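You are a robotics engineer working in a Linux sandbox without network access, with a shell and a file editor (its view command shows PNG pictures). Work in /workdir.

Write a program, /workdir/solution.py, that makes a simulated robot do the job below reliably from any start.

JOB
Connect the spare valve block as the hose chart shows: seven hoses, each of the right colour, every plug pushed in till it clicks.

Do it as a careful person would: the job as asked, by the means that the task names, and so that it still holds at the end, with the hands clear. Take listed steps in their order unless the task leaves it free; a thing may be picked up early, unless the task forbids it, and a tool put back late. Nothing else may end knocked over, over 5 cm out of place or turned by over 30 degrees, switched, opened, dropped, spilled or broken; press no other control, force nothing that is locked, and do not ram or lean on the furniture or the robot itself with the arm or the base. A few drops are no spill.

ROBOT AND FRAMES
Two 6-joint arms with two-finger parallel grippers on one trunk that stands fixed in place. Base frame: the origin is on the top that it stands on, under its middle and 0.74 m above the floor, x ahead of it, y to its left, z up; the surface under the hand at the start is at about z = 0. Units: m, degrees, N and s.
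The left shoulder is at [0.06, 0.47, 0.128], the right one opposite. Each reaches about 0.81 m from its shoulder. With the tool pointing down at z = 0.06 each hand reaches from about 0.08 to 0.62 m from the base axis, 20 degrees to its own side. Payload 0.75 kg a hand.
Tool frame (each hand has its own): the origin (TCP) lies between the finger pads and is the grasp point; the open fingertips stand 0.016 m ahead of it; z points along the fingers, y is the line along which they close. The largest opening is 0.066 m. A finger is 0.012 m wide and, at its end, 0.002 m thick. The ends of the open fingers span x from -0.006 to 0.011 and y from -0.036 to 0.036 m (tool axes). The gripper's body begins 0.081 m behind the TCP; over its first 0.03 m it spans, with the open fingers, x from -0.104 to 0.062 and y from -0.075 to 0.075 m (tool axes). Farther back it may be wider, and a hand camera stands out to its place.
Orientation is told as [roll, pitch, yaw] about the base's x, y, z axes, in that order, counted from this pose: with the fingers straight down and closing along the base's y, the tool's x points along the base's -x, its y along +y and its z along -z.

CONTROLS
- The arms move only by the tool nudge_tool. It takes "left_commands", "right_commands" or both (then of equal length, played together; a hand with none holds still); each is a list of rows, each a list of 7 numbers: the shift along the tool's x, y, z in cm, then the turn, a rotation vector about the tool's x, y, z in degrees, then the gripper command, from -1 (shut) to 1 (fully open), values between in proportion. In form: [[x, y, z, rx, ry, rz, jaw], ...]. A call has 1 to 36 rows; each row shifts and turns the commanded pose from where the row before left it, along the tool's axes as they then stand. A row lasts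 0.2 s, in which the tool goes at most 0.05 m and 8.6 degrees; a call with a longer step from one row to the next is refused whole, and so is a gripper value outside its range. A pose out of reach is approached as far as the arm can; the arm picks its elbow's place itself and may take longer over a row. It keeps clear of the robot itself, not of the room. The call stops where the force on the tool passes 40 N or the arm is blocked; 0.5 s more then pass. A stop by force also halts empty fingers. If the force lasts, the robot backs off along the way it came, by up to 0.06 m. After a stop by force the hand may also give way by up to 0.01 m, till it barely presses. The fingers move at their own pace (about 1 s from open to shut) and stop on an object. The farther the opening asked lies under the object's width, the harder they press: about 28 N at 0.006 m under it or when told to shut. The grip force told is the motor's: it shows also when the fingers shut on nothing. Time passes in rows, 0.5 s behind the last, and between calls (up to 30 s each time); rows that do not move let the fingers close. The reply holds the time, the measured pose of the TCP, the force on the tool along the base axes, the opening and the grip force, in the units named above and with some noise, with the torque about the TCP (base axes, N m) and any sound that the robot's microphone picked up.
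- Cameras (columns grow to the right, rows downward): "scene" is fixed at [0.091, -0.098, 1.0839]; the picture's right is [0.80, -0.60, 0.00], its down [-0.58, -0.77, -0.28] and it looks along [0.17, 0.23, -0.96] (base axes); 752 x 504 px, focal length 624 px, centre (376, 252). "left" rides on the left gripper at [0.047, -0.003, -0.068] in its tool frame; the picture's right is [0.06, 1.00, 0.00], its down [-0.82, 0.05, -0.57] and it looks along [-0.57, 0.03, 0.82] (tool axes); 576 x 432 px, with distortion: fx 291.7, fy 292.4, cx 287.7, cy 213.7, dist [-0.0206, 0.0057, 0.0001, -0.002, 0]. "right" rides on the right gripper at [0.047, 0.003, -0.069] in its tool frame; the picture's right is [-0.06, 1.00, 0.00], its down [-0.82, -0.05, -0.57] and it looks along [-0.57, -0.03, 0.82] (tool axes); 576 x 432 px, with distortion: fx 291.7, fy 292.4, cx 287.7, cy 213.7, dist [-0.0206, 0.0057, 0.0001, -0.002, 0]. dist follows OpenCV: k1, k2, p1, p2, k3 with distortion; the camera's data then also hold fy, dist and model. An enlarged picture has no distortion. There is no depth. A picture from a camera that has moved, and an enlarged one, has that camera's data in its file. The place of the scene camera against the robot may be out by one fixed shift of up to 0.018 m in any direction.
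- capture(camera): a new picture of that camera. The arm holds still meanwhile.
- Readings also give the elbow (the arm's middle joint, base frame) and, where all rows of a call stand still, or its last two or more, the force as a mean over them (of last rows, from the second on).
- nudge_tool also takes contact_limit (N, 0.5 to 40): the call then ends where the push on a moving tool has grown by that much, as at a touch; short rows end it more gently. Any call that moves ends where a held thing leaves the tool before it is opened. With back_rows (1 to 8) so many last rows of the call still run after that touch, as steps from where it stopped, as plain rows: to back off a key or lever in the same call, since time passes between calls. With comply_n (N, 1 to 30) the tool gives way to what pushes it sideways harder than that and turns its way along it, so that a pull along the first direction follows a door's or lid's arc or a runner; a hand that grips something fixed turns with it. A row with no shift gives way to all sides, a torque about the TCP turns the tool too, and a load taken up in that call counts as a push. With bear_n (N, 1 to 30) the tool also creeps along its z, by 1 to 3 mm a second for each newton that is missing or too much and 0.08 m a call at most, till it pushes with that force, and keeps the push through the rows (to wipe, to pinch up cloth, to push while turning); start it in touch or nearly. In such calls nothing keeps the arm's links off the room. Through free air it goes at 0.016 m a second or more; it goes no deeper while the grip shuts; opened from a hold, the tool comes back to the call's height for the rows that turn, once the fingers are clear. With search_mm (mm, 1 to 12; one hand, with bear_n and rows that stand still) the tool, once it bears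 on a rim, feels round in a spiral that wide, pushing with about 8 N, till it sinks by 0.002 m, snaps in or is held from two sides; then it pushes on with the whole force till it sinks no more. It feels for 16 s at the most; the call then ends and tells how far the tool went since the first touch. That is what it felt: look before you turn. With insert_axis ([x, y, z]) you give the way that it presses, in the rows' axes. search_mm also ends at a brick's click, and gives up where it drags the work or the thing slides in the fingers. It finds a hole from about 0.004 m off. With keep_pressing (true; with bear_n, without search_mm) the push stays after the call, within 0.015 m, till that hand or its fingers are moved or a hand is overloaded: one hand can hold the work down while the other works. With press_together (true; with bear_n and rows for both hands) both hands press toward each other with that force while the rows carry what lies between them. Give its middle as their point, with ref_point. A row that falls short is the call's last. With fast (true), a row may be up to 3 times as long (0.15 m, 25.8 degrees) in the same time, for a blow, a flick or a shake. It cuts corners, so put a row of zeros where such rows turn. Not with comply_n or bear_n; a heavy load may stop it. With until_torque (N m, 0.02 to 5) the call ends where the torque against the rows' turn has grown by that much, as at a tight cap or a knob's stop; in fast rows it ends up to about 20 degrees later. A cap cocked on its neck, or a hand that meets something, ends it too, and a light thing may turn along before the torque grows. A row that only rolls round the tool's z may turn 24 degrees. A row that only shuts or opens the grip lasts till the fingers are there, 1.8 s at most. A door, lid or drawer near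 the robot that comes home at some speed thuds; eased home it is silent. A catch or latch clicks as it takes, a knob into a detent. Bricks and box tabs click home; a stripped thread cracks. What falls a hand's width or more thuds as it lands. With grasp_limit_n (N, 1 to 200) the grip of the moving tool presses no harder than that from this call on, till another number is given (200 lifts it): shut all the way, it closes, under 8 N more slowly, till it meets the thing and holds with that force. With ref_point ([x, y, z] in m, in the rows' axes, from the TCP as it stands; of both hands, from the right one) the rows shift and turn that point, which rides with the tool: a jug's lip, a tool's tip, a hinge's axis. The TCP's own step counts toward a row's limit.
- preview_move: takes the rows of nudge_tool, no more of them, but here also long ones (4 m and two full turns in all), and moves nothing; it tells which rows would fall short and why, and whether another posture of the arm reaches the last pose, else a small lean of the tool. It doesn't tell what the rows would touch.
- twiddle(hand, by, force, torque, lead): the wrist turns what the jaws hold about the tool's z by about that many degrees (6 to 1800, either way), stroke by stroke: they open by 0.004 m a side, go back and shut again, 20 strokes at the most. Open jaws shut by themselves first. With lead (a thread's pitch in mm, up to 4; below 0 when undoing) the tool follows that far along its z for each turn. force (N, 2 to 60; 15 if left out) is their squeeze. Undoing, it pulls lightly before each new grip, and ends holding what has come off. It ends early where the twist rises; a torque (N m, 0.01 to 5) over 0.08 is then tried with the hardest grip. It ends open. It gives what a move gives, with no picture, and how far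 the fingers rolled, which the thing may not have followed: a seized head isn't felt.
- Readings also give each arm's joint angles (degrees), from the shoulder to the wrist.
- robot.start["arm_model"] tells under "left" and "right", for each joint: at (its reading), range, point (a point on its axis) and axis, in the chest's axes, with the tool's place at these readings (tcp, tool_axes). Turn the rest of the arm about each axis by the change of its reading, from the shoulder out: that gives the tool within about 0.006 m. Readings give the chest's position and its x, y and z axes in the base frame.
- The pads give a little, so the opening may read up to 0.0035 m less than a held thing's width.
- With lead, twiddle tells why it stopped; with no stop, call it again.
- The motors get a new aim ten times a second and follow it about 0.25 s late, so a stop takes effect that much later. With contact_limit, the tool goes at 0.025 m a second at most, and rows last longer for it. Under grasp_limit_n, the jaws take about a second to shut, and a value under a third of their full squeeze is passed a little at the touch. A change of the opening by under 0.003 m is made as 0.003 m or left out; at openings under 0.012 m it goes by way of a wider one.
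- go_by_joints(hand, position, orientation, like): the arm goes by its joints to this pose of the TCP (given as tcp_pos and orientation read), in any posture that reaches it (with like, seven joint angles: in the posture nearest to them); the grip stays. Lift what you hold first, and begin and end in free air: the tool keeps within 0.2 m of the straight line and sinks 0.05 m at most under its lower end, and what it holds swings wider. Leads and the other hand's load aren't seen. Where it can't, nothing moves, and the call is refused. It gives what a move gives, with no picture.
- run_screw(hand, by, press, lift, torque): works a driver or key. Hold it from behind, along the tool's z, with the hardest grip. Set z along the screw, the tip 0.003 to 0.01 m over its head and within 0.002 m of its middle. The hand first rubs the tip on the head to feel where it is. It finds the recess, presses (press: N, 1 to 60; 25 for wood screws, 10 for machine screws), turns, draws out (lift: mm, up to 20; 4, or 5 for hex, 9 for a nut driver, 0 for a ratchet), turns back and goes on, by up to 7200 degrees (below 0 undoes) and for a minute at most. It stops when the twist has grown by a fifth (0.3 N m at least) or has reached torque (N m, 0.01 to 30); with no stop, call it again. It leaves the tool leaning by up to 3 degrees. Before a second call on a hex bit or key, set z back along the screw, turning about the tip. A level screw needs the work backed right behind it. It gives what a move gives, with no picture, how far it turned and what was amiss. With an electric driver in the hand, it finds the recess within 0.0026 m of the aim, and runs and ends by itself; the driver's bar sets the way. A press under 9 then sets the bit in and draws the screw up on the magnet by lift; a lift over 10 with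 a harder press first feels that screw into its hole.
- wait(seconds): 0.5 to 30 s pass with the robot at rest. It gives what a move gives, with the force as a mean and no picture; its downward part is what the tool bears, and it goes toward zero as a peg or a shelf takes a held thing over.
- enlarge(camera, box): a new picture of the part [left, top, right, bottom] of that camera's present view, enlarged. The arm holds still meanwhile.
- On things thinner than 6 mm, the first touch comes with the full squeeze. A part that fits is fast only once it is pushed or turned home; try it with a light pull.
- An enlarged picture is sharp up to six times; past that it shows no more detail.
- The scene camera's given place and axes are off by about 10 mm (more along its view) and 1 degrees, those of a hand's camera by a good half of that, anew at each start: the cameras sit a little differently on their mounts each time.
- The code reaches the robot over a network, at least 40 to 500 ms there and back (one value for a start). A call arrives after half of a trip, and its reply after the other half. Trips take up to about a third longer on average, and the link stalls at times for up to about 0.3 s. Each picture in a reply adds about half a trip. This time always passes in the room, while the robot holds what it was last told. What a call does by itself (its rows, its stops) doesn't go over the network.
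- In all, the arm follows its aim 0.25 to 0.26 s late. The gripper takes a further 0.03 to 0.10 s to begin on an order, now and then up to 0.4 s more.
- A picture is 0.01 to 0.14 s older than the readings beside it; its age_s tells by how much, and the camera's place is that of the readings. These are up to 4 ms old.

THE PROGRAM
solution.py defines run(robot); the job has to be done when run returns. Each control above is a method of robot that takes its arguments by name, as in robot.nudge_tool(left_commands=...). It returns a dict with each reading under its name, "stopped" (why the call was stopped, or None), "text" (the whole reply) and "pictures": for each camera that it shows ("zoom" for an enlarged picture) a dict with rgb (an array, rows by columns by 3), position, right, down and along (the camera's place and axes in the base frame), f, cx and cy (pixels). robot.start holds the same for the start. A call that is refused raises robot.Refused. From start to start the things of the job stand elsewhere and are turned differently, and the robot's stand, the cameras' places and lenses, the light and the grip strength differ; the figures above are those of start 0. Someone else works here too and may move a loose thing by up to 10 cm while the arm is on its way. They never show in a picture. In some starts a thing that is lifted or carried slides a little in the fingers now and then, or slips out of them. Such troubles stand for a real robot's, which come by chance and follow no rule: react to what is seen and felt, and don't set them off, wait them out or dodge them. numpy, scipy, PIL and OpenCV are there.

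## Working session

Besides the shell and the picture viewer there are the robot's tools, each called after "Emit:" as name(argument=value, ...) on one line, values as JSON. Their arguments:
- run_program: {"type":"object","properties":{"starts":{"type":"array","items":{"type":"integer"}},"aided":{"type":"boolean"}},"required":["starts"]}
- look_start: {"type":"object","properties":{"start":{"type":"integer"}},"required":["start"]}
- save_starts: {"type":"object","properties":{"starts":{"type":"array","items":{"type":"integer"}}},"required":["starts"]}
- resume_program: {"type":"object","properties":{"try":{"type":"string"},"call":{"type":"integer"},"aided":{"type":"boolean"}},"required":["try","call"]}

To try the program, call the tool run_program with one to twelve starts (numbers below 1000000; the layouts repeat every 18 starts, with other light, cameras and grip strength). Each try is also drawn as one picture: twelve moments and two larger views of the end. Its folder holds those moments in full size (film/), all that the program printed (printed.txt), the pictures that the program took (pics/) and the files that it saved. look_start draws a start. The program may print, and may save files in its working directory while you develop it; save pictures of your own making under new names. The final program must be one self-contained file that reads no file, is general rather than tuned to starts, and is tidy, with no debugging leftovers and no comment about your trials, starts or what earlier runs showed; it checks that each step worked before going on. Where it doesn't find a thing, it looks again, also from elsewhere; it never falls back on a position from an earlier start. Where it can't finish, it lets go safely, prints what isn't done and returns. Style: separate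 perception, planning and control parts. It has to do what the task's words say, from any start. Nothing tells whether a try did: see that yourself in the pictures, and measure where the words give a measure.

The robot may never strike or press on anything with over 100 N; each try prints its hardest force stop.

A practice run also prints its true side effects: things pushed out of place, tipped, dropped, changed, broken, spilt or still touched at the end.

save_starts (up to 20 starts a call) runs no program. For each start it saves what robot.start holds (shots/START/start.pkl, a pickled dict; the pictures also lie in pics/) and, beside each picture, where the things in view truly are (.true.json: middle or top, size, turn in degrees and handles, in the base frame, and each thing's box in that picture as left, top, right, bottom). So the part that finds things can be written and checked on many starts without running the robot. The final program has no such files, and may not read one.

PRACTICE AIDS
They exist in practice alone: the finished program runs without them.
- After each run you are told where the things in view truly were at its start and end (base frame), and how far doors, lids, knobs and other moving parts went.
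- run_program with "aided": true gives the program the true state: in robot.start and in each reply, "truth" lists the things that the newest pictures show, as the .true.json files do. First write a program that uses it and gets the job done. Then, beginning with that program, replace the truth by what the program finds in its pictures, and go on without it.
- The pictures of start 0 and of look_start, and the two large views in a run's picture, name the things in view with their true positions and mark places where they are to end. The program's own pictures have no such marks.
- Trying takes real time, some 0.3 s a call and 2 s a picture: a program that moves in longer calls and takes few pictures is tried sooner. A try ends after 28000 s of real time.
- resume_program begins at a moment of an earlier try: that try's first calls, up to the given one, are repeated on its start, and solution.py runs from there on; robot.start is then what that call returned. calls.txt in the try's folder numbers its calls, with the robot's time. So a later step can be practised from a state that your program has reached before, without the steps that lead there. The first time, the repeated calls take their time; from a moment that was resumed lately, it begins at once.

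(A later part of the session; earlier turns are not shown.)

```bash
cd /workdir; cat src/k_plan.py
```

```text
# ----------------------------------------------------------------------------
# Planning
# ----------------------------------------------------------------------------

LEANS = (22.0, 14.0, 30.0)
HANG_HEIGHT, HANG_REACH = 0.26, 0.12
POST_RADIUS, POST_ROOM = 0.05, 0.13
DRAG_LENGTH = 0.06
DOUBTFUL, LAST_RESORT = 2.4, 3.6  # costs of a choice
GRIPPER_POINTS = np.vstack([
    box_corners((-0.002, 0.007), (-0.015, 0.015), [0.016]),
    box_corners((-0.014, 0.014), (-0.03, 0.03), [-0.025]),
    box_corners((-0.03, 0.03), np.linspace(-0.075, 0.075, 5), (-0.078, -0.11)),
    box_corners((0.035, 0.062), (-0.025, 0.0, 0.025), (-0.068, -0.11)),
    box_corners((-0.06, -0.12), (-0.03, 0.0, 0.03), (-0.1, -0.145))])


def grip_pose(lean):
    """The tool in the frame of the plug that it holds: fingers on the hexagon's rear half, just off the table."""
    height = 0.005 * np.cos(np.radians(lean)) + 0.0074 * np.sin(np.radians(lean)) - 0.0066
    return pose([-0.004, 0.0, height], euler(0, -lean, 0) @ TOOL_DOWN) @ pose([0, 0, -0.011])


def clearance(tool, block, filled):
    """The gripper's distance from the block and its plugs, the boards behind it and the robot's post."""
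    points = apply(tool, GRIPPER_POINTS)
    local = apply(inverse(block), points)
    gaps = [np.linalg.norm(local - np.clip(local, part.min(0), part.max(0)), axis=1) for part in solids(filled)]
    gaps.append(np.maximum(0.115 - local[:, 0], local[:, 2] - 0.24))
    gaps.append(np.hypot(points[:, 0], points[:, 1]) - np.where(points[:, 2] < 0.1, POST_RADIUS, 0.03))
    return float(np.min(gaps))


def viewing_pose(plug, block, filled):
    """A tool pose for looking down on a plug: above it, or as little behind it as there is room for."""
    tools = [pose(0.11 * UP) @ plug @ pose([-back, 0, 0]) @ grip_pose(0.0) for back in (0.0, 0.03, 0.06, 0.09)]
    return max(tools, key=lambda tool: min(0.012, clearance(tool, block, filled)))


def tail_places(block, ports, sign):
    """Where the loose ends of hoses plugged into these ports are to lie: fanned out, clear of the post."""
    places, last = {}, None
    for port in sorted(ports, key=lambda name: PORTS[name][1] * sign):
        root = apply(block, PORTS[port] - [HEX_HALF, 0, 0])
        for angle in np.arange(5.0, 60.0):
            place = root + (PLUG_TO_PLUG - 0.01) * direction(180 - angle * sign)
            clear = np.hypot(*place[:2]) > POST_ROOM and place[1] * sign > 0.04
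            if clear and (last is None or (place[1] - last[1]) * sign > 0.045):
                break
        places[port] = last = place * [1, 1, 0]
    return places


def laying_route(start, mouth, tail, arm):
    """Plug poses that lift a hose till it hangs, turn it about its loose end, set that down and draw it to a port."""
    forward = unit((mouth[:3, 3] - tail) * [1, 1, 0])
    first, last = arm.unwound(start), heading(forward)
    ground, back = start[:3, 3] * [1, 1, 0], -direction(first)
    top = ground + back * (0.14 if back[0] < 0 and ground[0] > mouth[0, 3] else 0.03) + HANG_HEIGHT * UP
    end = np.minimum(top + HANG_REACH * back, [mouth[0, 3] - 0.05, np.inf, 0.0])
    route = [level(ground + (top - ground) * [0.2, 0.2, 0.45], first), level(top, first)]
    for part in np.linspace(0, 1, 5):
        yaw = first + (last - first) * part
        route.append(level(end + (tail - end) * part + HANG_REACH * direction(yaw) + HANG_HEIGHT * UP, yaw))
    return route + [level(tail + 0.125 * forward + 0.21 * UP, last), level(tail + 0.2 * forward + 0.12 * UP, last)]


def rising_route(mouth):
    """Plug poses from the table up to a place before a lower port."""
    return [level(apply(mouth, [-0.11, 0, 0]) * [1, 1, 0] + height * UP, 0.0) for height in (0.012, 0.05)]


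def looping_route(start, root, mouth, arm):
    """Plug poses that bring a hose's loose end up and round to an upper port, with slack all the way."""
    first = arm.unwound(start)
    anchor = apply(root, [-0.03, 0, 0])
    aside = [0, -0.015 * arm.sign, 0]
    turning = np.array([anchor[0] - 0.13, (anchor[1] + start[1, 3]) / 2, anchor[2] + 0.09])
    if abs(first) < 60 or start[0, 3] > turning[0]:
        return [level(np.r_[start[:2, 3], 0.13], first), level(apply(mouth, [-0.1, 0, 0.03]), 0.0)]
    return [level(start[:3, 3] + (anchor - start[:3, 3]) * [0.2, 0.2, 0] + 0.06 * UP, first * 0.92),
            level(turning, first * 0.62), level(apply(mouth, np.add([-0.16, 0, 0.035], aside)), first * 0.33),
            level(apply(mouth, [-0.1, 0, 0.025]), first * 0.08)]


class Drag:
    """A way to free the loose or the nearer plug of a hose: take the hose so many steps behind it and draw it aside."""

    def __init__(self, survey, plug, steps, about, sign):
        course = plug.course if plug.root or plug.course[0, 0] < plug.course[-1, 0] else plug.course[::-1]
        self.centre = np.r_[course[steps, :2], PLUG_HEIGHT - 0.001]
        self.frame = level(self.centre, heading(course[steps - 2] - course[steps + 2]) + about)
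        self.cost = LAST_RESORT + 1.5 * survey.crowding(self.frame) + 0.04 * steps
        end = level(np.r_[course[0, :2], PLUG_HEIGHT], heading(course[0] - course[2])) @ pose([-COLLAR_END, 0, 0])
        lane = np.array([0.2, survey.block[1, 3] + 0.18 * sign, 0.0])
        leash = HOSE_LENGTH * (1 - steps / TRACE_STEPS) - 0.01

        def cost(shift):
            pull = max(0.0, np.linalg.norm(self.centre + shift - plug.root.collar) - leash) if plug.root else 0.0
            return survey.crowding(pose(shift) @ end) + 4 * np.linalg.norm(end[:3, 3] + shift - lane) + 200 * pull
        self.shift = min((DRAG_LENGTH * direction(angle) for angle in range(0, 360, 30)), key=cost)

    def route(self, start):
        return [pose(shift) @ start for shift in (0.025 * UP, 0.025 * UP + self.shift, 0.003 * UP + self.shift)]


def hose_cost(survey, plug, sign):
    """How unwelcome a free hose's end is: better near, in the open and of the hose that is most in the way."""
    farther, aside = plug.centre[0] - plug.course[-1, 0], (plug.course[:, 1] * sign).min()
    return (1.5 * ramp(survey.crowding(plug.frame), 0.2, 0.7) + 0.8 * ramp(farther, -0.1, 0.1)
            + 3.0 * max(0.0, aside - 0.1) + 2.0 * (0.95 - plug.score))
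```

```bash
cd /workdir; cat src/f_trace.py; cat src/d_plugs.py
```

```text
# ----------------------------------------------------------------------------
# Perception: following hoses across several pictures
# ----------------------------------------------------------------------------

PLUG_TO_PLUG = HOSE_LENGTH - 2 * COLLAR_END
SEATED_PLUG = box_corners((-0.03, 0.0), (-0.009, 0.009), (-0.009, 0.009))
TRACE_STEPS = 30
UNSEEN = 0.45
KINK_SIZE = 0.055


def solids(filled):
    """The corners, in the block's frame, of its parts and of the plugs in these ports."""
    return BLOCK_PARTS + [SEATED_PLUG + PORTS[port] for port in filled]


class Survey:
    """Several pictures of the table, with the plugs that they show outside the filled ports."""

    def __init__(self, block, filled):
        self.block, self.views, self.plugs = block, [], []
        self.solids = solids(filled)

    def add(self, view, reach=0.33):
        for part in self.solids:
            view.hide(apply(inverse(view.camera) @ self.block, part))
        view.materials = materials(view)
        self.views.append(view)
        found = detect_plugs(view, view.camera[:3, 3] + 0.08 * unit(view.camera[:3, 2] * [1, 1, 0]), reach)
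        merged = []
        for plug in sorted(self.plugs + found, key=lambda p: -p.score):
            offsets = [apply(inverse(other.frame), plug.centre) for other in merged]
            if not any(np.linalg.norm(offset / [0.024, 0.012, 1]) < 1 for offset in offsets):
                merged.append(plug)
        self.plugs = merged

    def ridge(self, points, across, colour):
        """How much a hose of this colour seems to pass through each point, by the views that see it."""
        probes = points + np.array([0, -0.008, 0.008])[:, None, None] * across
        total, weights, best = 0.0, 0.0, 0.0
        for view in self.views:
            values, seen = view.sample(apply(inverse(view.camera), probes), view.materials)
            values, seen = values[..., COLOURS.index(colour)], seen.all(0)
            ridge = np.maximum(values[0] - 0.35 * values[1:].sum(0), 0) * seen
            weight = seen / np.linalg.norm(points - view.camera[:3, 3], axis=1) ** 4
            total, weights, best = total + ridge * weight, weights + weight, np.maximum(best, ridge)
        return np.where(weights > 0, (best + total / np.maximum(weights, 1e-9)) / 2, UNSEEN)

    def crowding(self, frame):
        """How much lies where the fingers have to go to take a plug in this pose, from 0 to 1."""
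        grid = plane_grid(np.array([-0.004, 0.0, -0.003]), *np.eye(3)[:2], 0.008, 0.018, 0.002)
        points = apply(frame, grid[abs(grid[:, 0, 1]) > 0.013])
        amounts = []
        for view in self.views:
            values, seen = view.sample(apply(inverse(view.camera), points), view.materials)
            if seen.all():
                amounts.append(np.minimum(1.0, values[..., :3].max(-1) + 0.5 * values[..., 3]).mean(1).max())
        return float(min(amounts, default=0.5))

    def trace(self, frame, colour, beam=600):
        """Likely courses of the hose that leaves a plug in this pose: their points, last headings and scores."""
        step, turns = HOSE_LENGTH / TRACE_STEPS, np.radians([-30, -18, -9, 0, 9, 18, 30])
        paths = apply(frame, [[[COLLAR_END, 0, 0]]])
        headings, scores = np.radians([heading(-frame[:3, 0])]), np.zeros(1)
        for k in range(TRACE_STEPS):
            parents = np.repeat(np.arange(len(scores)), len(turns))
            bends = np.tile(turns, len(scores))
            headings = headings[parents] + bends
            along = np.c_[np.cos(headings), np.sin(headings), np.zeros(len(headings))]
            points = paths[parents, -1] + step * along
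            points[:, 2] = HOSE_RADIUS + (frame[2, 3] - HOSE_RADIUS) * (1 + np.cos(np.pi * min(1, k * step / 0.15))) / 2
            scores = scores[parents] + self.ridge(points, np.cross(UP, along), colour) - 2.5 * bends ** 2
            order = np.argsort(-scores)
            cells = np.c_[points[order, :2] / 0.003, headings[order] / 0.3].round().astype(int) @ [1000003, 1009, 1]
            keep = order[np.sort(np.unique(cells, return_index=True)[1])[:beam]]
            paths = np.concatenate([paths[parents[keep]], points[keep, None]], 1)
            headings, scores = headings[keep], scores[keep]
        return paths, np.degrees(headings), scores / TRACE_STEPS


def link(courses, plug):
    """The best of these courses that ends in the plug's collar, and its score."""
    paths, headings, scores = courses
    miss = apply(inverse(plug.frame), paths[:, -1]) - [COLLAR_END, 0, 0]
    penalty = (miss[:, 0] / 0.05) ** 2 + (miss[:, 1] / 0.025) ** 2 + (wrap(headings - plug.yaw) / 120) ** 2
    best = np.argmax(scores - penalty)
    return paths[best], float((scores - penalty)[best])


def seated_frame(block, port):
    return block @ pose(PORTS[port] - [HEX_HALF, 0, 0])


def hose_pairs(survey, plugs, courses, seated, last_seen):
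    """(score, port or plug, plug) for every two ends that may belong to one hose; plugs are told by their index."""
    pairs = []
    for port, root in seated.items():
        from_port = survey.trace(root.frame, root.colour)
        for i, plug in enumerate(plugs):
            if plug.colour == root.colour:
                moved = np.linalg.norm(apply(inverse(survey.block), plug.centre) - last_seen.get(port, np.inf))
                known = np.exp(-(moved / 0.025) ** 2)
                pairs.append((link(from_port, plug)[1] + 0.3 * known + plug.score, port, i))
    for i, j in itertools.combinations(range(len(plugs)), 2):
        if plugs[i].colour == plugs[j].colour:
            both = (link(courses[i], plugs[j])[1] + link(courses[j], plugs[i])[1]) / 2
            pairs.append((both + min(plugs[i].score, plugs[j].score), i, j))
    return [(score - 1.1, a, b) for score, a, b in pairs if score > 1.2]


def tails_by_elimination(seated, singles):
    """Match left-over plugs to the ports whose hoses are too kinked to follow, where that leaves no doubt."""
    pairs = []
    for (port, root), (i, plug) in itertools.product(seated.items(), enumerate(singles)):
        gap = np.linalg.norm((plug.course - root.collar)[:, :2], axis=1).min()
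        if plug.colour == root.colour and gap < KINK_SIZE:
            pairs.append((1 - (gap / KINK_SIZE) ** 2, port, i))
    chosen = {port: i for _, port, i in best_matching(pairs)}
    return {port: singles[i] for port, i in chosen.items()
            if all(other in chosen and j in chosen.values() for _, other, j in pairs if other == port or j == i)}


def sort_plugs(survey, roots, last_seen):
    """Returns the loose ends of the hoses in the ports `roots` (port: colour) by port, and the ends of free hoses."""
    plugs = [plug for plug in survey.plugs if plug.score > 0.6]
    seated = {port: Plug(seated_frame(survey.block, port), colour, 1.0) for port, colour in roots.items()}
    courses = [survey.trace(plug.frame, plug.colour) for plug in plugs]
    ends, partners = seated | dict(enumerate(plugs)), {}
    for _, a, b in best_matching(hose_pairs(survey, plugs, courses, seated, last_seen)):
        partners[a], partners[b] = b, a
    tails = {port: plugs[partners[port]] for port in seated if port in partners}
    unmatched = {port: root for port, root in seated.items() if port not in tails}
    free, singles = [], []
    for i, (plug, (paths, _, scores)) in enumerate(zip(plugs, courses)):
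        plug.course = link(courses[i], ends[partners[i]])[0] if i in partners else paths[np.argmax(scores)]
        if i in partners and partners[i] not in seated:
            free.append(plug)
        elif i not in partners and plug.score > 0.72 and plug.score + scores.max() > 1.3:
            tied = any(root.colour == plug.colour and np.linalg.norm(plug.centre - root.centre) < PLUG_TO_PLUG + 0.02
                       for root in unmatched.values())
            (singles if tied else free).append(plug)
    tails |= tails_by_elimination(unmatched, singles)
    for port, plug in tails.items():
        plug.root = seated[port]
    return tails, free


def best_matching(pairs):
    """Of (score, a, b), the set with the highest total in which nothing occurs twice."""
    if not pairs:
        return []
    ends = list({end for pair in pairs for end in pair[1:]})
    uses = np.array([[end in pair[1:] for pair in pairs] for end in ends], float)
    chosen = milp([-pair[0] for pair in pairs], integrality=1, bounds=(0, 1), constraints=(uses, 0, 1)).x
    return [pair for pair, used in zip(pairs, chosen) if used > 0.5]


# ----------------------------------------------------------------------------
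# Perception: plugs and hoses on the table
# A plug's frame: origin in the middle of its hexagon, x toward the tip of its stem.
# ----------------------------------------------------------------------------

COLOURS = ("blue", "black", "red")
HOSE_LENGTH = 0.246
PLUG_HEIGHT = 0.007
CELL = 0.001


def disc(radius):
    return cv2.getStructuringElement(cv2.MORPH_ELLIPSE, (2 * radius + 1, 2 * radius + 1))


def wood_colour(view):
    """The table's log colour in this picture: the median of what looks like wood."""
    rgb = view.rgb[::4, ::4][view.hidden[::4, ::4] == 0]
    woody = (blueness(rgb) < -0.12) & (blueness(rgb) > -0.9) & (abs(redness(rgb) - 0.17) < 0.2) & (lightness(rgb) > 4.0)
    return np.median(log_colour(rgb[woody] if woody.sum() > 200 else rgb), axis=0)


def materials(view):
    """How much each pixel looks like blue, black and red hose and like bare metal, from 0 to 1."""
    logs = cv2.GaussianBlur(log_colour(view.rgb), (0, 0), 0.6) - wood_colour(view)
    cool, warm, light = logs[..., 2] - logs[..., 0], logs[..., 0] - logs[..., 1], logs.mean(-1)
    blue, red = ramp(cool, 0.55, 0.85), ramp(warm, 0.35, 0.65)
    plain = (1 - blue) * (1 - red)
    black = ramp(light, -0.75, -1.1) * plain
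    metal = np.minimum(1, ramp(cool, 0.06, 0.22) + 0.3 * ramp(light, -0.35, -0.65)) * plain * ramp(light, -1.5, -1.1)
    return np.dstack([blue, black, red, metal]).astype(np.float32)


class TableMap:
    """A picture's materials laid out on the table, one cell to the millimetre; rows run along x."""

    def __init__(self, view, centre, reach):
        self.corner = np.asarray(centre[:2]) - round(reach / CELL) * CELL
        grid = plane_grid(np.r_[centre[:2], PLUG_HEIGHT], np.eye(3)[1], np.eye(3)[0], reach, reach, CELL)
        self.layers, seen = view.sample(apply(inverse(view.camera), grid), view.materials)
        rays = view.camera[:3, 3] - grid
        self.seen = seen & (rays[..., 2] > 0.42 * np.linalg.norm(rays, axis=-1))
        self.layers[..., 1] = np.minimum(1.0, 1.3 * cv2.morphologyEx(self.layers[..., 1], cv2.MORPH_CLOSE, disc(3)))
        self.layers[..., 3] = cv2.morphologyEx(self.layers[..., 3], cv2.MORPH_OPEN, disc(2))
        self.layers *= self.seen[..., None]

    def blurred(self, sigma):
        return cv2.GaussianBlur(self.layers, (0, 0), sigma / CELL)

    def at(self, image, points):
        cells = np.clip(np.rint((points - self.corner) / CELL).astype(int), 0, len(image) - 1)
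        return image[cells[..., 0], cells[..., 1]]


class Plug:
    """A plug, with the colour of its hose and how surely it was seen (0 to 1).

    Once its hose has been followed, `course` holds the points of that, and `root` its other plug if it is in a port.
    """

    def __init__(self, frame, colour, score):
        self.frame, self.colour, self.score = frame, colour, score
        self.course, self.root = None, None

    @property
    def centre(self):
        return self.frame[:3, 3]

    @property
    def collar(self):
        return apply(self.frame, [COLLAR_END, 0, 0])

    @property
    def yaw(self):
        return heading(self.frame[:3, 0])


def detect_plugs(view, centre, reach):
    """Plugs that lie within reach of a place: a metal body with a hose running from one of its ends."""
    table = TableMap(view, centre, reach)
    fine, soft = table.blurred(0.0012), table.blurred(0.0025)
    hose_near = cv2.dilate(soft[..., :3].max(-1), np.ones((41, 41), np.uint8))
    spots = np.argwhere(((soft[..., 3] > 0.5) & (hose_near > 0.5) & (table.blurred(0.012)[..., 3] < 0.6))[::2, ::2])
    spots = spots * 2 * CELL + table.corner
    yaws = np.arange(0, 360, 7.5)
    axes = np.array([euler(0, 0, yaw)[:2, :2] for yaw in yaws])

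    def probe(image, *offsets):
        """The image's values at these offsets (mm, in a plug's frame), by offset, spot and heading."""
        turned = (np.array(offsets) * 0.001 @ axes.transpose(0, 2, 1)).swapaxes(0, 1)
        return table.at(image, spots[None, :, None] + turned[:, None])
    body = probe(soft[..., 3], (-7, 0), (0, 0), (7, 0), (0, 3), (0, -3)).mean(0)
    stem = probe(fine[..., 3], (14, 0), (18, 0)).mean(0)
    hose = probe(fine[..., :3], (-15, 0), (-20, 0), (-25, 0), (-30, 0), (-36, 0)).mean(0)
    beside_body = [probe(soft[..., 3], (-5, 14 * s), (6, 13 * s), (20, 10 * s)).mean(0) for s in (1, -1)]
    beside_hose = [probe(fine[..., :3], (-24, 9 * s), (-32, 9 * s)).mean(0) for s in (1, -1)]
    ahead = probe(cv2.dilate(fine[..., :3], disc(5)), (2, 0), (8, 0), (14, 0)).mean(0)
    seen = probe(table.seen, (12, 0), (0, 8), (0, -8), (-25, 7), (-25, -7)).all(0)

    def clear(sides):
        return 1 - 0.55 * np.minimum(*sides) - 0.45 * np.maximum(*sides)
    metal = (0.8 * body + 0.2 * stem) * clear(beside_body) * seen
    scores = np.sqrt(np.maximum(0, metal[..., None] * hose * clear(beside_hose) * (1 - 0.7 * ahead)))
    plugs = []
    while scores.size and scores.max() > 0.55:
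        spot, yaw, colour = np.unravel_index(np.argmax(scores), scores.shape)
        frame = pose(np.r_[spots[spot], PLUG_HEIGHT], euler(0, 0, yaws[yaw]))
        plugs.append(Plug(frame, COLOURS[colour], float(scores.max())))
        scores[np.linalg.norm((spots - spots[spot]) @ axes[yaw] / [0.022, 0.011], axis=1) < 1] = 0
    return plugs
```

```bash
cd /workdir; cat src/p_hand.py
```

```text
# ----------------------------------------------------------------------------
# Control: what one hand does with a plug
# ----------------------------------------------------------------------------

TRAVEL_HEIGHT = 0.17
PICK_GAP, NARROW_GAP, RELEASE_GAP, HOSE_GAP = 0.027, 0.0215, 0.026, 0.0068
PLUG_WIDTHS, HOSE_WIDTHS = (0.0125, 0.0175), (0.002, 0.0085)
STARTED_DEPTH, HOME_DEPTH, FULL_DEPTH = 0.0035, 0.0127, 0.0135
PUSH_POSE = pose([-0.015, 0, -0.003]) @ grip_pose(18.0)
SHOVES = (20.0, 26.0, 32.0, 32.0)

# Tool position, roll, pitch and yaw for the left hand: in the base frame for the search, else in the block's.
SEARCH_VIEWS = (([0.24, 0.10, 0.16], 0, -50, -22), ([0.22, 0.03, 0.14], 0, -45, 0), ([0.22, -0.02, 0.14], -10, -30, 0),
                ([0.2, 0.15, 0.2], 0, -35, -35), ([0.2, 0.08, 0.2], 0, -60, -10), ([0.2, 0.2, 0.2], 0, -55, 0))
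BLOCK_VIEWS = (([-0.14, 0.15, 0.09], 0, -20, -40), ([-0.11, 0.06, 0.14], 0, -8, 0), ([-0.09, 0.03, 0.08], -20, -35, 0),
               ([-0.12, 0.05, 0.06], 10, -40, 20), ([-0.14, 0.04, 0.1], 0, -45, -5))
CHART_VIEWS = (([-0.07, 0.08, 0.26], 0, -57, -12), ([-0.11, 0.02, 0.27], 0, -57, 0), ([-0.1, 0.17, 0.25], 0, -60, -25))


def camera_pose(position, roll, pitch, yaw, sign):
    """A tool pose given for the left hand, mirrored for the right one."""
    return pose(np.multiply(position, [1, sign, 1]), euler(roll * sign, pitch, yaw * sign) @ TOOL_DOWN)


def at_depth(mouth, depth):
    """The frame of a plug whose tip is so deep in a port."""
    return mouth @ pose([depth - STEM_TIP, 0, 0])


def depth_in(mouth, plug):
    return apply(inverse(mouth) @ plug, [STEM_TIP, 0, 0])[0]


class FellOut(Setback):
    """A plug that had been started in a port is no longer in it."""


class Hand(Arm):
    """An arm that knows where the block is (`block`) and how a plug sits in its fingers (`held`)."""

    def __init__(self, robot, side):
        super().__init__(robot, side)
        self.block = None
        self.held = None

    @property
    def holding(self):
        return self.held is not None and self.gap > HOSE_WIDTHS[0]

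    @property
    def holding_plug(self):
        return self.holding and self.gap > HOSE_WIDTHS[1]

    def overhead(self, tool):
        return self.chain.within_reach(pose(max(0.0, TRAVEL_HEIGHT - tool[2, 3]) * UP) @ tool)

    def travel(self, target, still=2):
        """Go to a pose by way of a height that clears the block, through the middle of the arm's range if need be."""
        up, over = self.overhead(self.tool), self.overhead(target)
        try:
            self.go(up, over, target, still=still)
        except OutOfReach:
            self.go(up, camera_pose([0.28, 0.25, 0.22], 0, 0, -60, self.sign), over, target, still=still)

    def park(self):
        self.travel(camera_pose([0.2, 0.42, 0.3], 0, 0, -20, self.sign), still=0)

    def calibrate(self):
        """Find the block, then learn the arm's errors from several views of it."""
        calibration = Calibration(self)
        for position, *angles in SEARCH_VIEWS:
            target = camera_pose(position, *angles, self.sign)
            if not calibration.sightings and np.isfinite(self.ease(target)):
                self.go(target, still=2)
                calibration.add(self.look())
        if not calibration.sightings:
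            raise Setback("the valve block was not found")
        for position, *angles in BLOCK_VIEWS:
            targets = (calibration.block @ camera_pose(np.add(position, [0, aside, 0]), *angles, self.sign)
                       for aside in np.arange(0, 0.11, 0.02))
            target = next((target for target in targets if self.ease(target) > 0), None)
            if target is not None and len(calibration.sightings) < 5:
                self.go(target, still=2)
                calibration.add(self.look())
        if len(calibration.sightings) < 3:
            raise Setback("too few views of the valve block")
        self.block = calibration.block

    def ease(self, *waypoints):
        """Degrees by which the elbow stays more bent than 40 at the last waypoint; very low if out of reach."""
        try:
            return np.degrees(self.solve(waypoints, 0.06, 20.0)[-1][ELBOW]) - 40.0
        except OutOfReach:
            return -np.inf

    def mouth(self, port):
        return self.block @ pose(PORTS[port])

    def survey(self, survey, place, aside):
        """Add a view of the strip of table whose outer edge lies this far to the hand's side of the block's middle."""
        self.jaw = 1.0
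        aside += self.block[1, 3] * self.sign - 0.045
        self.travel(self.chain.within_reach(camera_pose([place, aside, 0.25], 0, 0, -90, self.sign)))
        survey.add(self.look())

    def chart_views(self):
        for position, *angles in CHART_VIEWS:
            target = self.block @ camera_pose(position, *angles, self.sign)
            if self.ease(target) > -20:
                self.travel(target)
                yield self.look()

    def sight(self, plug, filled):
        """Look at a plug again from above, as it may be moved or raised. Returns its frame and how crowded it lies."""
        self.travel(self.chain.within_reach(viewing_pose(plug.frame, self.block, filled)))
        near = Survey(self.block, filled)
        near.add(self.look(), 0.2)
        offsets = [np.linalg.norm(p.centre - plug.centre) + 0.0004 * abs(wrap(p.yaw - plug.yaw))
                   if p.colour == plug.colour and p.score > 0.6 else np.inf for p in near.plugs]
        if min(offsets, default=np.inf) > 0.03:
            raise Setback("the plug is no longer where it was seen")
        plug = near.plugs[int(np.argmin(offsets))]
        return fit_loose_plug(self.zoom(plug.centre, 0.04), plug.frame), near.crowding(plug.frame)

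    def locate(self, frame, lean):
        """Look at a plug from just above the grip. Returns its exact frame."""
        self.jaw = jaw_for(PICK_GAP)
        self.go(pose(0.045 * UP) @ frame @ grip_pose(lean), still=2)
        view = self.zoom(frame[:3, 3], 0.035)
        fitted, quality = fit_plug(view, inverse(view.camera) @ frame, LYING_SPREAD)
        if quality < GOOD_FIT:
            raise Setback("the plug's outline was not found")
        frame = unrolled(view.camera @ fitted)
        if frame[2, 3] < PLUG_HEIGHT + 0.003:
            return level(np.r_[frame[:2, 3], max(frame[2, 3], PLUG_HEIGHT)], heading(frame[:3, 0]))
        return frame

    def pick(self, frame, lean, narrow=False, widths=PLUG_WIDTHS):
        """Lower the fingers on both sides of a plug or hose, and close them on it."""
        target = frame @ grip_pose(lean)
        self.jaw = jaw_for(NARROW_GAP if narrow else PICK_GAP)
        self.go(pose(0.025 * UP) @ target, still=3, shift=0.01)
        stopped = self.creep([pose(height * UP) @ target for height in (0.017, 0.012, 0.004, 0.0005, 0.0005)])
        if stopped or np.linalg.norm(difference(self.tool, target)[:3]) > 0.006:
            raise Setback("the fingers did not get down to their place")
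        self.grip(0.0)
        self.send([], still=1)
        if not widths[0] < self.gap < widths[1]:
            raise Setback(f"the fingers closed to an unexpected {self.gap * 1000:.1f} mm")
        self.held = inverse(grip_pose(lean))

    def along(self, route, held):
        """The tool poses that take a plug, held in this way, along a route as nearly as the arm can."""
        return [self.chain.within_reach(frame @ inverse(held)) for frame in route]

    def carry(self, *tools, still=0, shift=0.03):
        self.go(*tools, still=still, shift=shift)
        if not self.holding_plug:
            raise Setback("the plug has left the fingers")

    def examine(self, mouth, guess, spread):
        """A close picture of a plug at a port. Returns the port's frame and the plug's as they are seen."""
        view = self.zoom(apply(guess, [0.012, 0, 0]), 0.033)
        port = inverse(view.camera) @ unrolled(mouth)
        if self.held is None and port_is_empty(view, port):
            raise FellOut("the plug is not in the port")
        fitted, quality = fit_plug(view, inverse(view.camera) @ guess, spread, max(0.0, depth_in(mouth, guess)))
        if quality < GOOD_FIT:
            raise Setback("the plug's outline was not found at the port")
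        ring = fit_ring(view, port)
        if ring is not None:
            mouth = pose((view.camera @ ring)[:3, 3], mouth[:3, :3])
        return mouth, unrolled(view.camera @ fitted, guess[:3, 2])

    def rolled(self, mouth):
        """A port's frame with the least roll about its axis that leaves the arm bent enough to push."""
        mouths = [mouth @ level([0, 0, 0], 0, -roll * self.sign) for roll in range(0, 26, 5)]
        eases = [self.ease(m @ pose([-0.06, 0, 0.06]) @ inverse(self.held), m @ inverse(self.held)) for m in mouths]
        return mouths[np.argmax(np.minimum(eases, 8.0))]

    def start_plug(self, mouth):
        """Line the held plug up with a port and slide its stem in. Returns the port's frame and the depth."""
        self.clicked = False
        for height in (0.0, 0.0007, -0.0007, 0.0):
            self.carry(at_depth(mouth, -0.035) @ inverse(self.held), shift=0.015)
            for _ in range(3):
                self.carry(at_depth(mouth, -0.018) @ inverse(self.held), still=2, shift=0.012)
                before = self.held
                mouth, _ = self.check_hold(mouth)
                if np.linalg.norm(difference(self.held, before)[3:]) < np.radians(8):
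                    break
            self.slide_in(mouth @ pose(height * UP))
            if self.clicked:
                return mouth, FULL_DEPTH
            mouth, plug = self.check_hold(mouth)
            off_axis = np.linalg.norm(apply(inverse(mouth) @ plug, [HEX_HALF, 0, 0])[1:])
            if depth_in(mouth, plug) > STARTED_DEPTH and off_axis < 0.0025:
                return mouth, depth_in(mouth, plug)
        raise Setback("the plug did not enter the port")

    def check_hold(self, mouth):
        """Measure how the plug sits in the fingers. Returns the port's frame and the plug's."""
        if not self.holding_plug:
            raise Setback("the plug has left the fingers")
        mouth, plug = self.examine(mouth, self.tool @ self.held, HELD_SPREAD)
        self.held = inverse(self.tool) @ plug
        return mouth, plug

    def slide_in(self, mouth):
        """Push the stem gently into the port, as far as the seal."""
        depths = (-0.013, -0.009, -0.006, -0.0035, -0.0015)
        stopped = self.creep([at_depth(mouth, depth) @ inverse(self.held) for depth in depths])
        for step in range(0 if stopped else 14):
            stopped = self.press(mouth, apply(self.held, [0.012, 0, 0]), 1.2, 0.001)
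            depth = depth_in(mouth, self.tool @ self.held)
            if stopped or depth > 0.0065 or np.linalg.norm(self.force) > 33 or (step > 8 and depth < 0.002):
                break
        self.relax()

    def return_to(self, mouth):
        """Bring the empty hand back behind a plug that has been started in a port."""
        self.grip(RELEASE_GAP)
        self.travel(at_depth(mouth, -0.002) @ PUSH_POSE)
        self.clicked = False

    def inspect(self, mouth, depth):
        """Let go of a plug that is about so deep in a port and look at it. Returns the port's frame and the plug's."""
        self.held = None
        self.grip(RELEASE_GAP)
        self.go(at_depth(mouth, depth - 0.009) @ PUSH_POSE, still=1, shift=0.01)
        return self.examine(mouth, at_depth(mouth, depth), PORT_SPREAD)

    def push_collar(self, mouth, plug, shove):
        """Take the hose loosely behind a plug's collar and push on the collar, ever harder, till there is a click."""
        collar = apply(plug, [COLLAR_END, 0, 0])
        contact = pose(collar, mouth[:3, :3]) @ pose([-COLLAR_END, 0, 0]) @ PUSH_POSE
        self.creep([pose(-0.005 * mouth[:3, 0]) @ contact])
        self.grip(HOSE_GAP)
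        self.creep([pose(-back * mouth[:3, 0]) @ contact for back in (0.002, 0.0)])
        point = apply(inverse(self.tool), collar) * [1, 0, 1]
        for step in range(10):
            blocked = self.press(mouth, point, 3.5, 0.0) and not self.lost_hold
            if blocked or self.clicked or (step > 1 and np.linalg.norm(self.force) > 26):
                break
        if not blocked and not self.clicked:
            self.press(mouth, point, shove, 0.003)
        self.relax()

    def push_home(self, mouth, depth):
        """Push a started plug in till it clicks, or till it is seen at its full depth after several pushes."""
        for pushes, shove in enumerate(SHOVES):
            if self.clicked:
                return
            mouth, plug = self.inspect(mouth, depth)
            depth = depth_in(mouth, plug)
            if depth > HOME_DEPTH and pushes > 1:
                return
            self.push_collar(mouth, plug, shove)
        if not self.clicked:
            raise Setback("the plug did not click home")

    def confirm(self, mouth):
        """Check that a plug that has clicked is all the way in, and push it on if it is not."""
        mouth, plug = self.inspect(mouth, FULL_DEPTH)
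        for shove in (5.0, SHOVES[0]):
            if depth_in(mouth, plug) <= HOME_DEPTH:
                self.clicked = False
                self.push_collar(mouth, plug, shove)
                mouth, plug = self.inspect(mouth, FULL_DEPTH)
        if depth_in(mouth, plug) <= HOME_DEPTH:
            raise Setback("the plug has clicked and goes no deeper, but it is not seen at its full depth")

    def let_go(self):
        """Open the fingers a little and draw them out of whatever lies around them."""
        self.held = None
        self.grip(max(RELEASE_GAP, self.gap))
        tool = self.tool
        drawn = pose(-0.025 * unit(tool[:3, 2] * [0, 1, 1])) @ tool
        self.go(drawn, self.chain.within_reach(pose(0.07 * UP) @ tool), shift=0.02)
```

```bash
cd /workdir; cat src/0_head.txt src/a_geometry.py; cat src/n_arm.py; ps aux | grep pairs.py
```

```text
"""Connects the valve block as its hose chart shows.

Each hand finds the block, calibrates itself against it and serves its own side. Every hose is first plugged into its
lower port and laid out on the table; then its loose end is brought round to the upper port. A plug is lined up with
its port by close pictures, slid in, and pushed by its collar till it clicks.
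"""

import itertools

import cv2
import numpy as np
from scipy.optimize import least_squares, linear_sum_assignment, milp
from scipy.spatial.transform import Rotation

# ----------------------------------------------------------------------------
# Geometry
# ----------------------------------------------------------------------------

TOOL_DOWN = np.diag([-1.0, 1.0, -1.0])
UP = np.array([0.0, 0.0, 1.0])


def unit(v):
    return np.asarray(v, float) / np.linalg.norm(v)


def turn(vector):
    return Rotation.from_rotvec(vector).as_matrix()


def turn_vector(matrix):
    return Rotation.from_matrix(matrix).as_rotvec()


def euler(roll, pitch, yaw):
    return Rotation.from_euler("xyz", [roll, pitch, yaw], degrees=True).as_matrix()


def pose(position=(0, 0, 0), rotation=np.eye(3)):
    matrix = np.eye(4)
    matrix[:3, :3], matrix[:3, 3] = rotation, position
    return matrix


def level(position, yaw, roll=0.0):
    return pose(position, euler(roll, 0, yaw))


def unrolled(frame, up=UP):
    """A frame turned about its x till its z is nearest to the given direction."""
    left = unit(np.cross(up, frame[:3, 0]))
    return pose(frame[:3, 3], np.array([frame[:3, 0], left, np.cross(frame[:3, 0], left)]).T)


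def small_pose(six):
    return pose(six[:3], turn(six[3:]))


def inverse(matrix):
    return pose(-matrix[:3, :3].T @ matrix[:3, 3], matrix[:3, :3].T)


def apply(matrix, points):
    return np.asarray(points, float) @ matrix[:3, :3].T + matrix[:3, 3]


def difference(to, of):
    """Shift and turn, in the outer frame, that take one pose to another."""
    return np.r_[to[:3, 3] - of[:3, 3], turn_vector(to[:3, :3] @ of[:3, :3].T)]


def box_corners(xs, ys, zs):
    return np.array(list(itertools.product(xs, ys, zs)), float)


def ramp(values, zero, one):
    return np.clip((values - zero) / (one - zero), 0, 1)


def wrap(degrees):
    return (degrees + 180.0) % 360.0 - 180.0


def heading(vector):
    return np.degrees(np.arctan2(vector[1], vector[0]))


def direction(degrees):
    return np.array([np.cos(np.radians(degrees)), np.sin(np.radians(degrees)), 0.0])


class Setback(Exception):
    """A step has not worked; the hand has to recover and look again."""


class OutOfReach(Setback):
    """A pose that the arm cannot take."""


class Arm:
    """Moves one arm in true coordinates: it allows for joint offsets and for friction in the joints."""

    def __init__(self, robot, side):
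        self.robot, self.side = robot, side
        self.sign = 1.0 if side == "left" else -1.0
        self.chain = Chain(robot.start, side)
        self.offsets = np.zeros(6)
        self.mount_error = np.zeros(6)
        self.jaw, self.clicked = 1.0, False
        self.joints = self.chain.rest
        self._read(robot.start)
        self.aim = self.chain.forward(self.joints)
        self.moving = np.zeros(6)
        self.lens = View(robot.start["pictures"][side])
        camera = self.lens.reported
        self.given_mount = pose([0.047, -0.003 * self.sign, -0.0686], self.aim[:3, :3].T @ camera[:3, :3])
        self.camera_bias = camera[:3, 3] - (self.aim @ self.given_mount)[:3, 3]

    def _read(self, reply):
        def own(name):
            return np.array(reply[f"{self.side}_{name}"], float)
        coarse = np.radians(own("joint angles"))[MOVING_JOINTS]
        read = pose(own("tcp_pos"), euler(*own("orientation")) @ TOOL_DOWN)
        weights = np.array([1e4] * 3 + [1e3] * 3)
        rows = np.vstack([self.chain.jacobian(coarse) * weights[:, None], np.eye(6) * 1e3])
        misfit = np.r_[difference(read, self.chain.forward(coarse)) * weights, np.zeros(6)]
        self.joints = coarse + np.linalg.lstsq(rows, misfit, rcond=None)[0]
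        self.force, self.gap = own("force"), float(own("finger_gap"))
        self.clicked |= any(word in str(reply.get("heard", "")) for word in ("snap", "click"))
        self.reply = reply

    @property
    def tool(self):
        return self.chain.forward(self.joints + self.offsets)

    @property
    def mount(self):
        return self.given_mount @ small_pose(self.mount_error)

    @property
    def lost_hold(self):
        return "left the tool" in (self.reply["stopped"] or "")

    @property
    def command(self):
        joints = self.chain.inverse(self.aim, self.joints)
        return self.joints if joints is None else joints

    def _call(self, control, **arguments):
        try:
            return getattr(self.robot, control)(**arguments)
        except self.robot.Refused as refusal:
            raise Setback(f"the robot refused {control}: {refusal}") from refusal

    def look(self, box=None):
        """A new picture from the hand's camera, with the joint angles and the camera pose that go with it."""
        if box is None:
            view = View(self._call("capture", camera=self.side)["pictures"][self.side])
        else:
            view = View(self._call("enlarge", camera=self.side, box=[int(b) for b in box])["pictures"]["zoom"])
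        read = pose(-self.camera_bias) @ view.reported @ inverse(self.given_mount)
        joints = self.chain.inverse(read, self.joints)
        view.joints = self.joints = self.joints if joints is None else joints
        view.camera = self.tool @ self.mount
        for side in (-1, 1):
            view.hide(apply(inverse(self.mount), finger_corners(self.gap, side)))
        return view

    def zoom(self, point, radius):
        """An enlarged picture of what lies within this radius of a point."""
        seen = apply(inverse(self.tool @ self.mount), point)
        half = max(self.lens.size[1] / 12, radius / seen[2] * self.lens.focal[0]) * self.lens.size / self.lens.size[1]
        half = np.minimum(half, self.lens.size / 2)
        middle = np.clip(self.lens.pixels(seen), half, self.lens.size - half)
        return self.look(np.r_[middle - half, middle + half])

    def unwound(self, frame):
        """A frame's heading, counted within the wrist's turn; at the gap in that turn, from the wrist's side of it."""
        side = self.sign * (np.degrees(self.offsets[WRIST]) + 20.0 * (self.joints[WRIST] / np.pi) ** 3)
        middle = heading(frame[:3, 3] - self.chain.points[0]) + side
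        return middle + wrap(heading(frame[:3, 1]) - 90 - middle)

    def sweep(self, start, end, shift, degrees):
        """Poses along a straight line that turn about the vertical the way the wrist allows."""
        first, last = self.unwound(start), self.unwound(end)
        tilts = [euler(0, 0, -yaw) @ frame[:3, :3] for yaw, frame in ((first, start), (last, end))]
        tilt, way = turn_vector(tilts[1] @ tilts[0].T), end[:3, 3] - start[:3, 3]
        angle = np.hypot(last - first, np.degrees(np.linalg.norm(tilt)))
        count = np.ceil(max(np.linalg.norm(way) / shift, angle / degrees, 1))
        return [pose(start[:3, 3] + way * t, euler(0, 0, first + (last - first) * t) @ turn(tilt * t) @ tilts[0])
                for t in np.arange(1, count + 1) / count]

    def solve(self, waypoints, shift=0.03, degrees=6.0):
        """Joint readings along straight lines through the waypoints, the wrist turning as far as it can."""
        joints, least = self.joints + self.offsets, min(2.0, self.chain.margin(self.joints) - 0.3)
        here, path, stop = self.tool, [], self.chain.limits[WRIST] + np.radians([3.0, -3.0])
        for waypoint in waypoints:
            for here in self.sweep(here, waypoint, shift, degrees):
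                joints = self.chain.inverse(here, joints)
                if joints is not None:
                    path.append(joints - self.offsets)
                    path[-1][WRIST] = np.clip(path[-1][WRIST], *stop)
                if (joints is None or self.chain.margin(path[-1]) < least
                        or abs(joints - path[-1])[WRIST] > WRIST_SHORTFALL):
                    raise OutOfReach(f"the {self.side} arm cannot reach {here[:3, 3].round(3)}")
        return path

    def lag(self, joints, moving):
        """How far each joint's command has to lead it so that it moves in the given sense."""
        reach = np.linalg.norm((self.chain.forward(joints)[:3, 3] - self.chain.points[0])[:2])
        forward = np.array([0.12, 0.75, 0.35, 0.35, 0.3, 0.15])
        backward = np.array([0.12, max(0.3, 3.7 * reach - 0.55), 0.4, 0.05, 0.35, 0.15])
        return np.radians(np.where(moving > 0, forward, backward) * moving)

    def send(self, aims, still=0):
        """Run through commanded poses, in as few calls as they fit. Returns why it stopped, or None."""
        poses = [self.aim]
        for target in list(aims) + [aims[-1] if aims else self.aim] * still:
            poses += between(poses[-1], target, ROW_SHIFT, ROW_TURN)
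        for first in range(0, len(poses) - 1, CALL_ROWS):
            part = poses[first:first + CALL_ROWS + 1]
            rows = [[*(step[:3, 3] * 100).tolist(), *np.degrees(turn_vector(step[:3, :3])).tolist(), self.jaw]
                    for step in (inverse(before) @ after for before, after in zip(part, part[1:]))]
            self._read(self._call("nudge_tool", **{f"{self.side}_commands": rows}))
            self.aim = part[-1]
            if self.reply["stopped"]:
                self.aim, self.moving = self.chain.forward(self.joints), np.zeros(6)
                return self.reply["stopped"]
            if "out of reach" in self.reply["text"]:
                self.estimate_aim()
                return "the arm fell short of a pose"
        return None

    def estimate_aim(self):
        """Work the commanded pose out from the readings, after the robot has changed it by itself."""
        self.aim = self.chain.forward(self.joints + self.lag(self.joints, self.moving))

    def follow(self, path, still=0):
        """Run along a path of joint readings, leading each joint by its friction."""
        aims, last = [], self.joints
        for joints in path:
            self.moving = np.where(np.abs(joints - last) > np.radians(0.1), np.sign(joints - last), self.moving)
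            aims.append(self.chain.forward(joints + self.lag(joints, self.moving)))
            last = joints
        return self.send(aims, still)

    def go(self, *waypoints, still=0, shift=0.04, degrees=7.5):
        """Move along straight lines through the waypoints, then hold still for so many rows."""
        stopped = self.follow(self.solve(waypoints, shift, degrees), still)
        if stopped:
            raise Setback(stopped)

    def creep(self, targets):
        """Pass through nearby poses one call at a time, making up for what the joints fell short; as `send`."""
        for target in targets:
            step = self.solve([target])[-1] - self.joints
            lead = self.command - self.joints
            sense = np.where(np.abs(step) > np.radians(0.03), np.sign(step), 0.0)
            needed = 0.8 * self.lag(self.joints, sense)
            lead = np.where(sense * (needed - lead) > 0, needed, lead)
            lead = np.clip(lead, 1.6 * self.lag(self.joints, -np.ones(6)), 1.6 * self.lag(self.joints, np.ones(6)))
            self.moving = np.where(sense != 0, sense, self.moving)
            stopped = self.send([self.chain.forward(self.joints + step + lead)], still=1)
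            if stopped:
                return stopped
        return None

    def press(self, line, point, newtons, advance):
        """Push along a frame's x by so much more, drawing a point of the tool toward that line."""
        tool = self.tool
        jacobian = self.chain.jacobian(self.joints + self.offsets)
        jacobian[:3] += np.cross(jacobian[3:].T, tool[:3, :3] @ point).T
        error = -apply(inverse(line) @ tool, point)
        force = line[:3, :3] @ np.r_[newtons, np.clip(error[1:] * 1000, -2, 2)]
        ahead = np.linalg.solve(jacobian, np.r_[line[:3, 0] * advance, 0, 0, 0])
        step = jacobian[:3].T @ force / JOINT_STIFFNESS + ahead
        return self.send([self.chain.forward(self.command + step)], still=1)

    def relax(self):
        """Command the pose that the arm is in. If it then moves off, an overload had reset its command unannounced."""
        before, here = self.joints, self.chain.forward(self.joints)
        self.send([here], still=1)
        self.moving = np.zeros(6)
        if np.linalg.norm(difference(self.chain.forward(self.joints), here)[:3]) > 0.008:
            self.moving = np.sign(self.joints - before) * (np.abs(self.joints - before) > np.radians(0.2))
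            self.estimate_aim()

    def grip(self, gap):
        self.jaw = jaw_for(gap)
        self.send([], still=1)


class Calibration:
    """Fits an arm's joint offsets, its camera's mount and the block's place to its views of the block."""

    SPREAD = np.r_[1e-4, np.radians([0.7, 1.0, 2.5, 2.5, 2.5]),  # joint offsets
                   [0.007] * 3, np.radians([0.7] * 3),           # the mount's shift and turn
                   0.1, 0.1, 0.001, 0.3]                         # the block's shift and heading

    def __init__(self, arm):
        self.arm, self.sightings = arm, []
        self.values, self.first, self.block = np.zeros(16), None, None

    def _block(self, values):
        return pose(self.first + values[12:15], turn(UP * values[15]))

    def _misfit(self, scaled):
        values, arm = scaled * self.SPREAD, self.arm
        mount, block = arm.given_mount @ small_pose(values[6:12]), self._block(values)
        weights = np.array([1 / 0.0006] * 3 + [1 / np.radians(0.25)] * 3)
        errors = [difference(arm.chain.forward(joints + values[:6]) @ mount @ seen, block) * weights
                  for joints, seen in self.sightings]
        return np.concatenate([e / (1 + e @ e / 60) ** 0.25 for e in errors] + [scaled])

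    def add(self, view):
        """Take this view into the fit, if it shows enough of the block."""
        guess = inverse(view.camera) @ self.block if self.sightings else None
        found = find_block(view, guess) or (self.sightings and track_block(view, guess))
        if not found or len(found[1]) < (10 if self.sightings else 13):
            return
        if not self.sightings:
            self.first = np.r_[(view.camera @ found[0])[:2, 3], LOWER_ROW_HEIGHT]
        self.sightings.append((view.joints, found[0]))
        self.values = least_squares(self._misfit, self.values / self.SPREAD, max_nfev=15).x * self.SPREAD
        self.arm.offsets, self.arm.mount_error = self.values[:6], self.values[6:12]
        self.block = self._block(self.values)
agent     7389  0.0  0.0   4324  2628 ?        S    13:12   0:00 grep pairs.py
```

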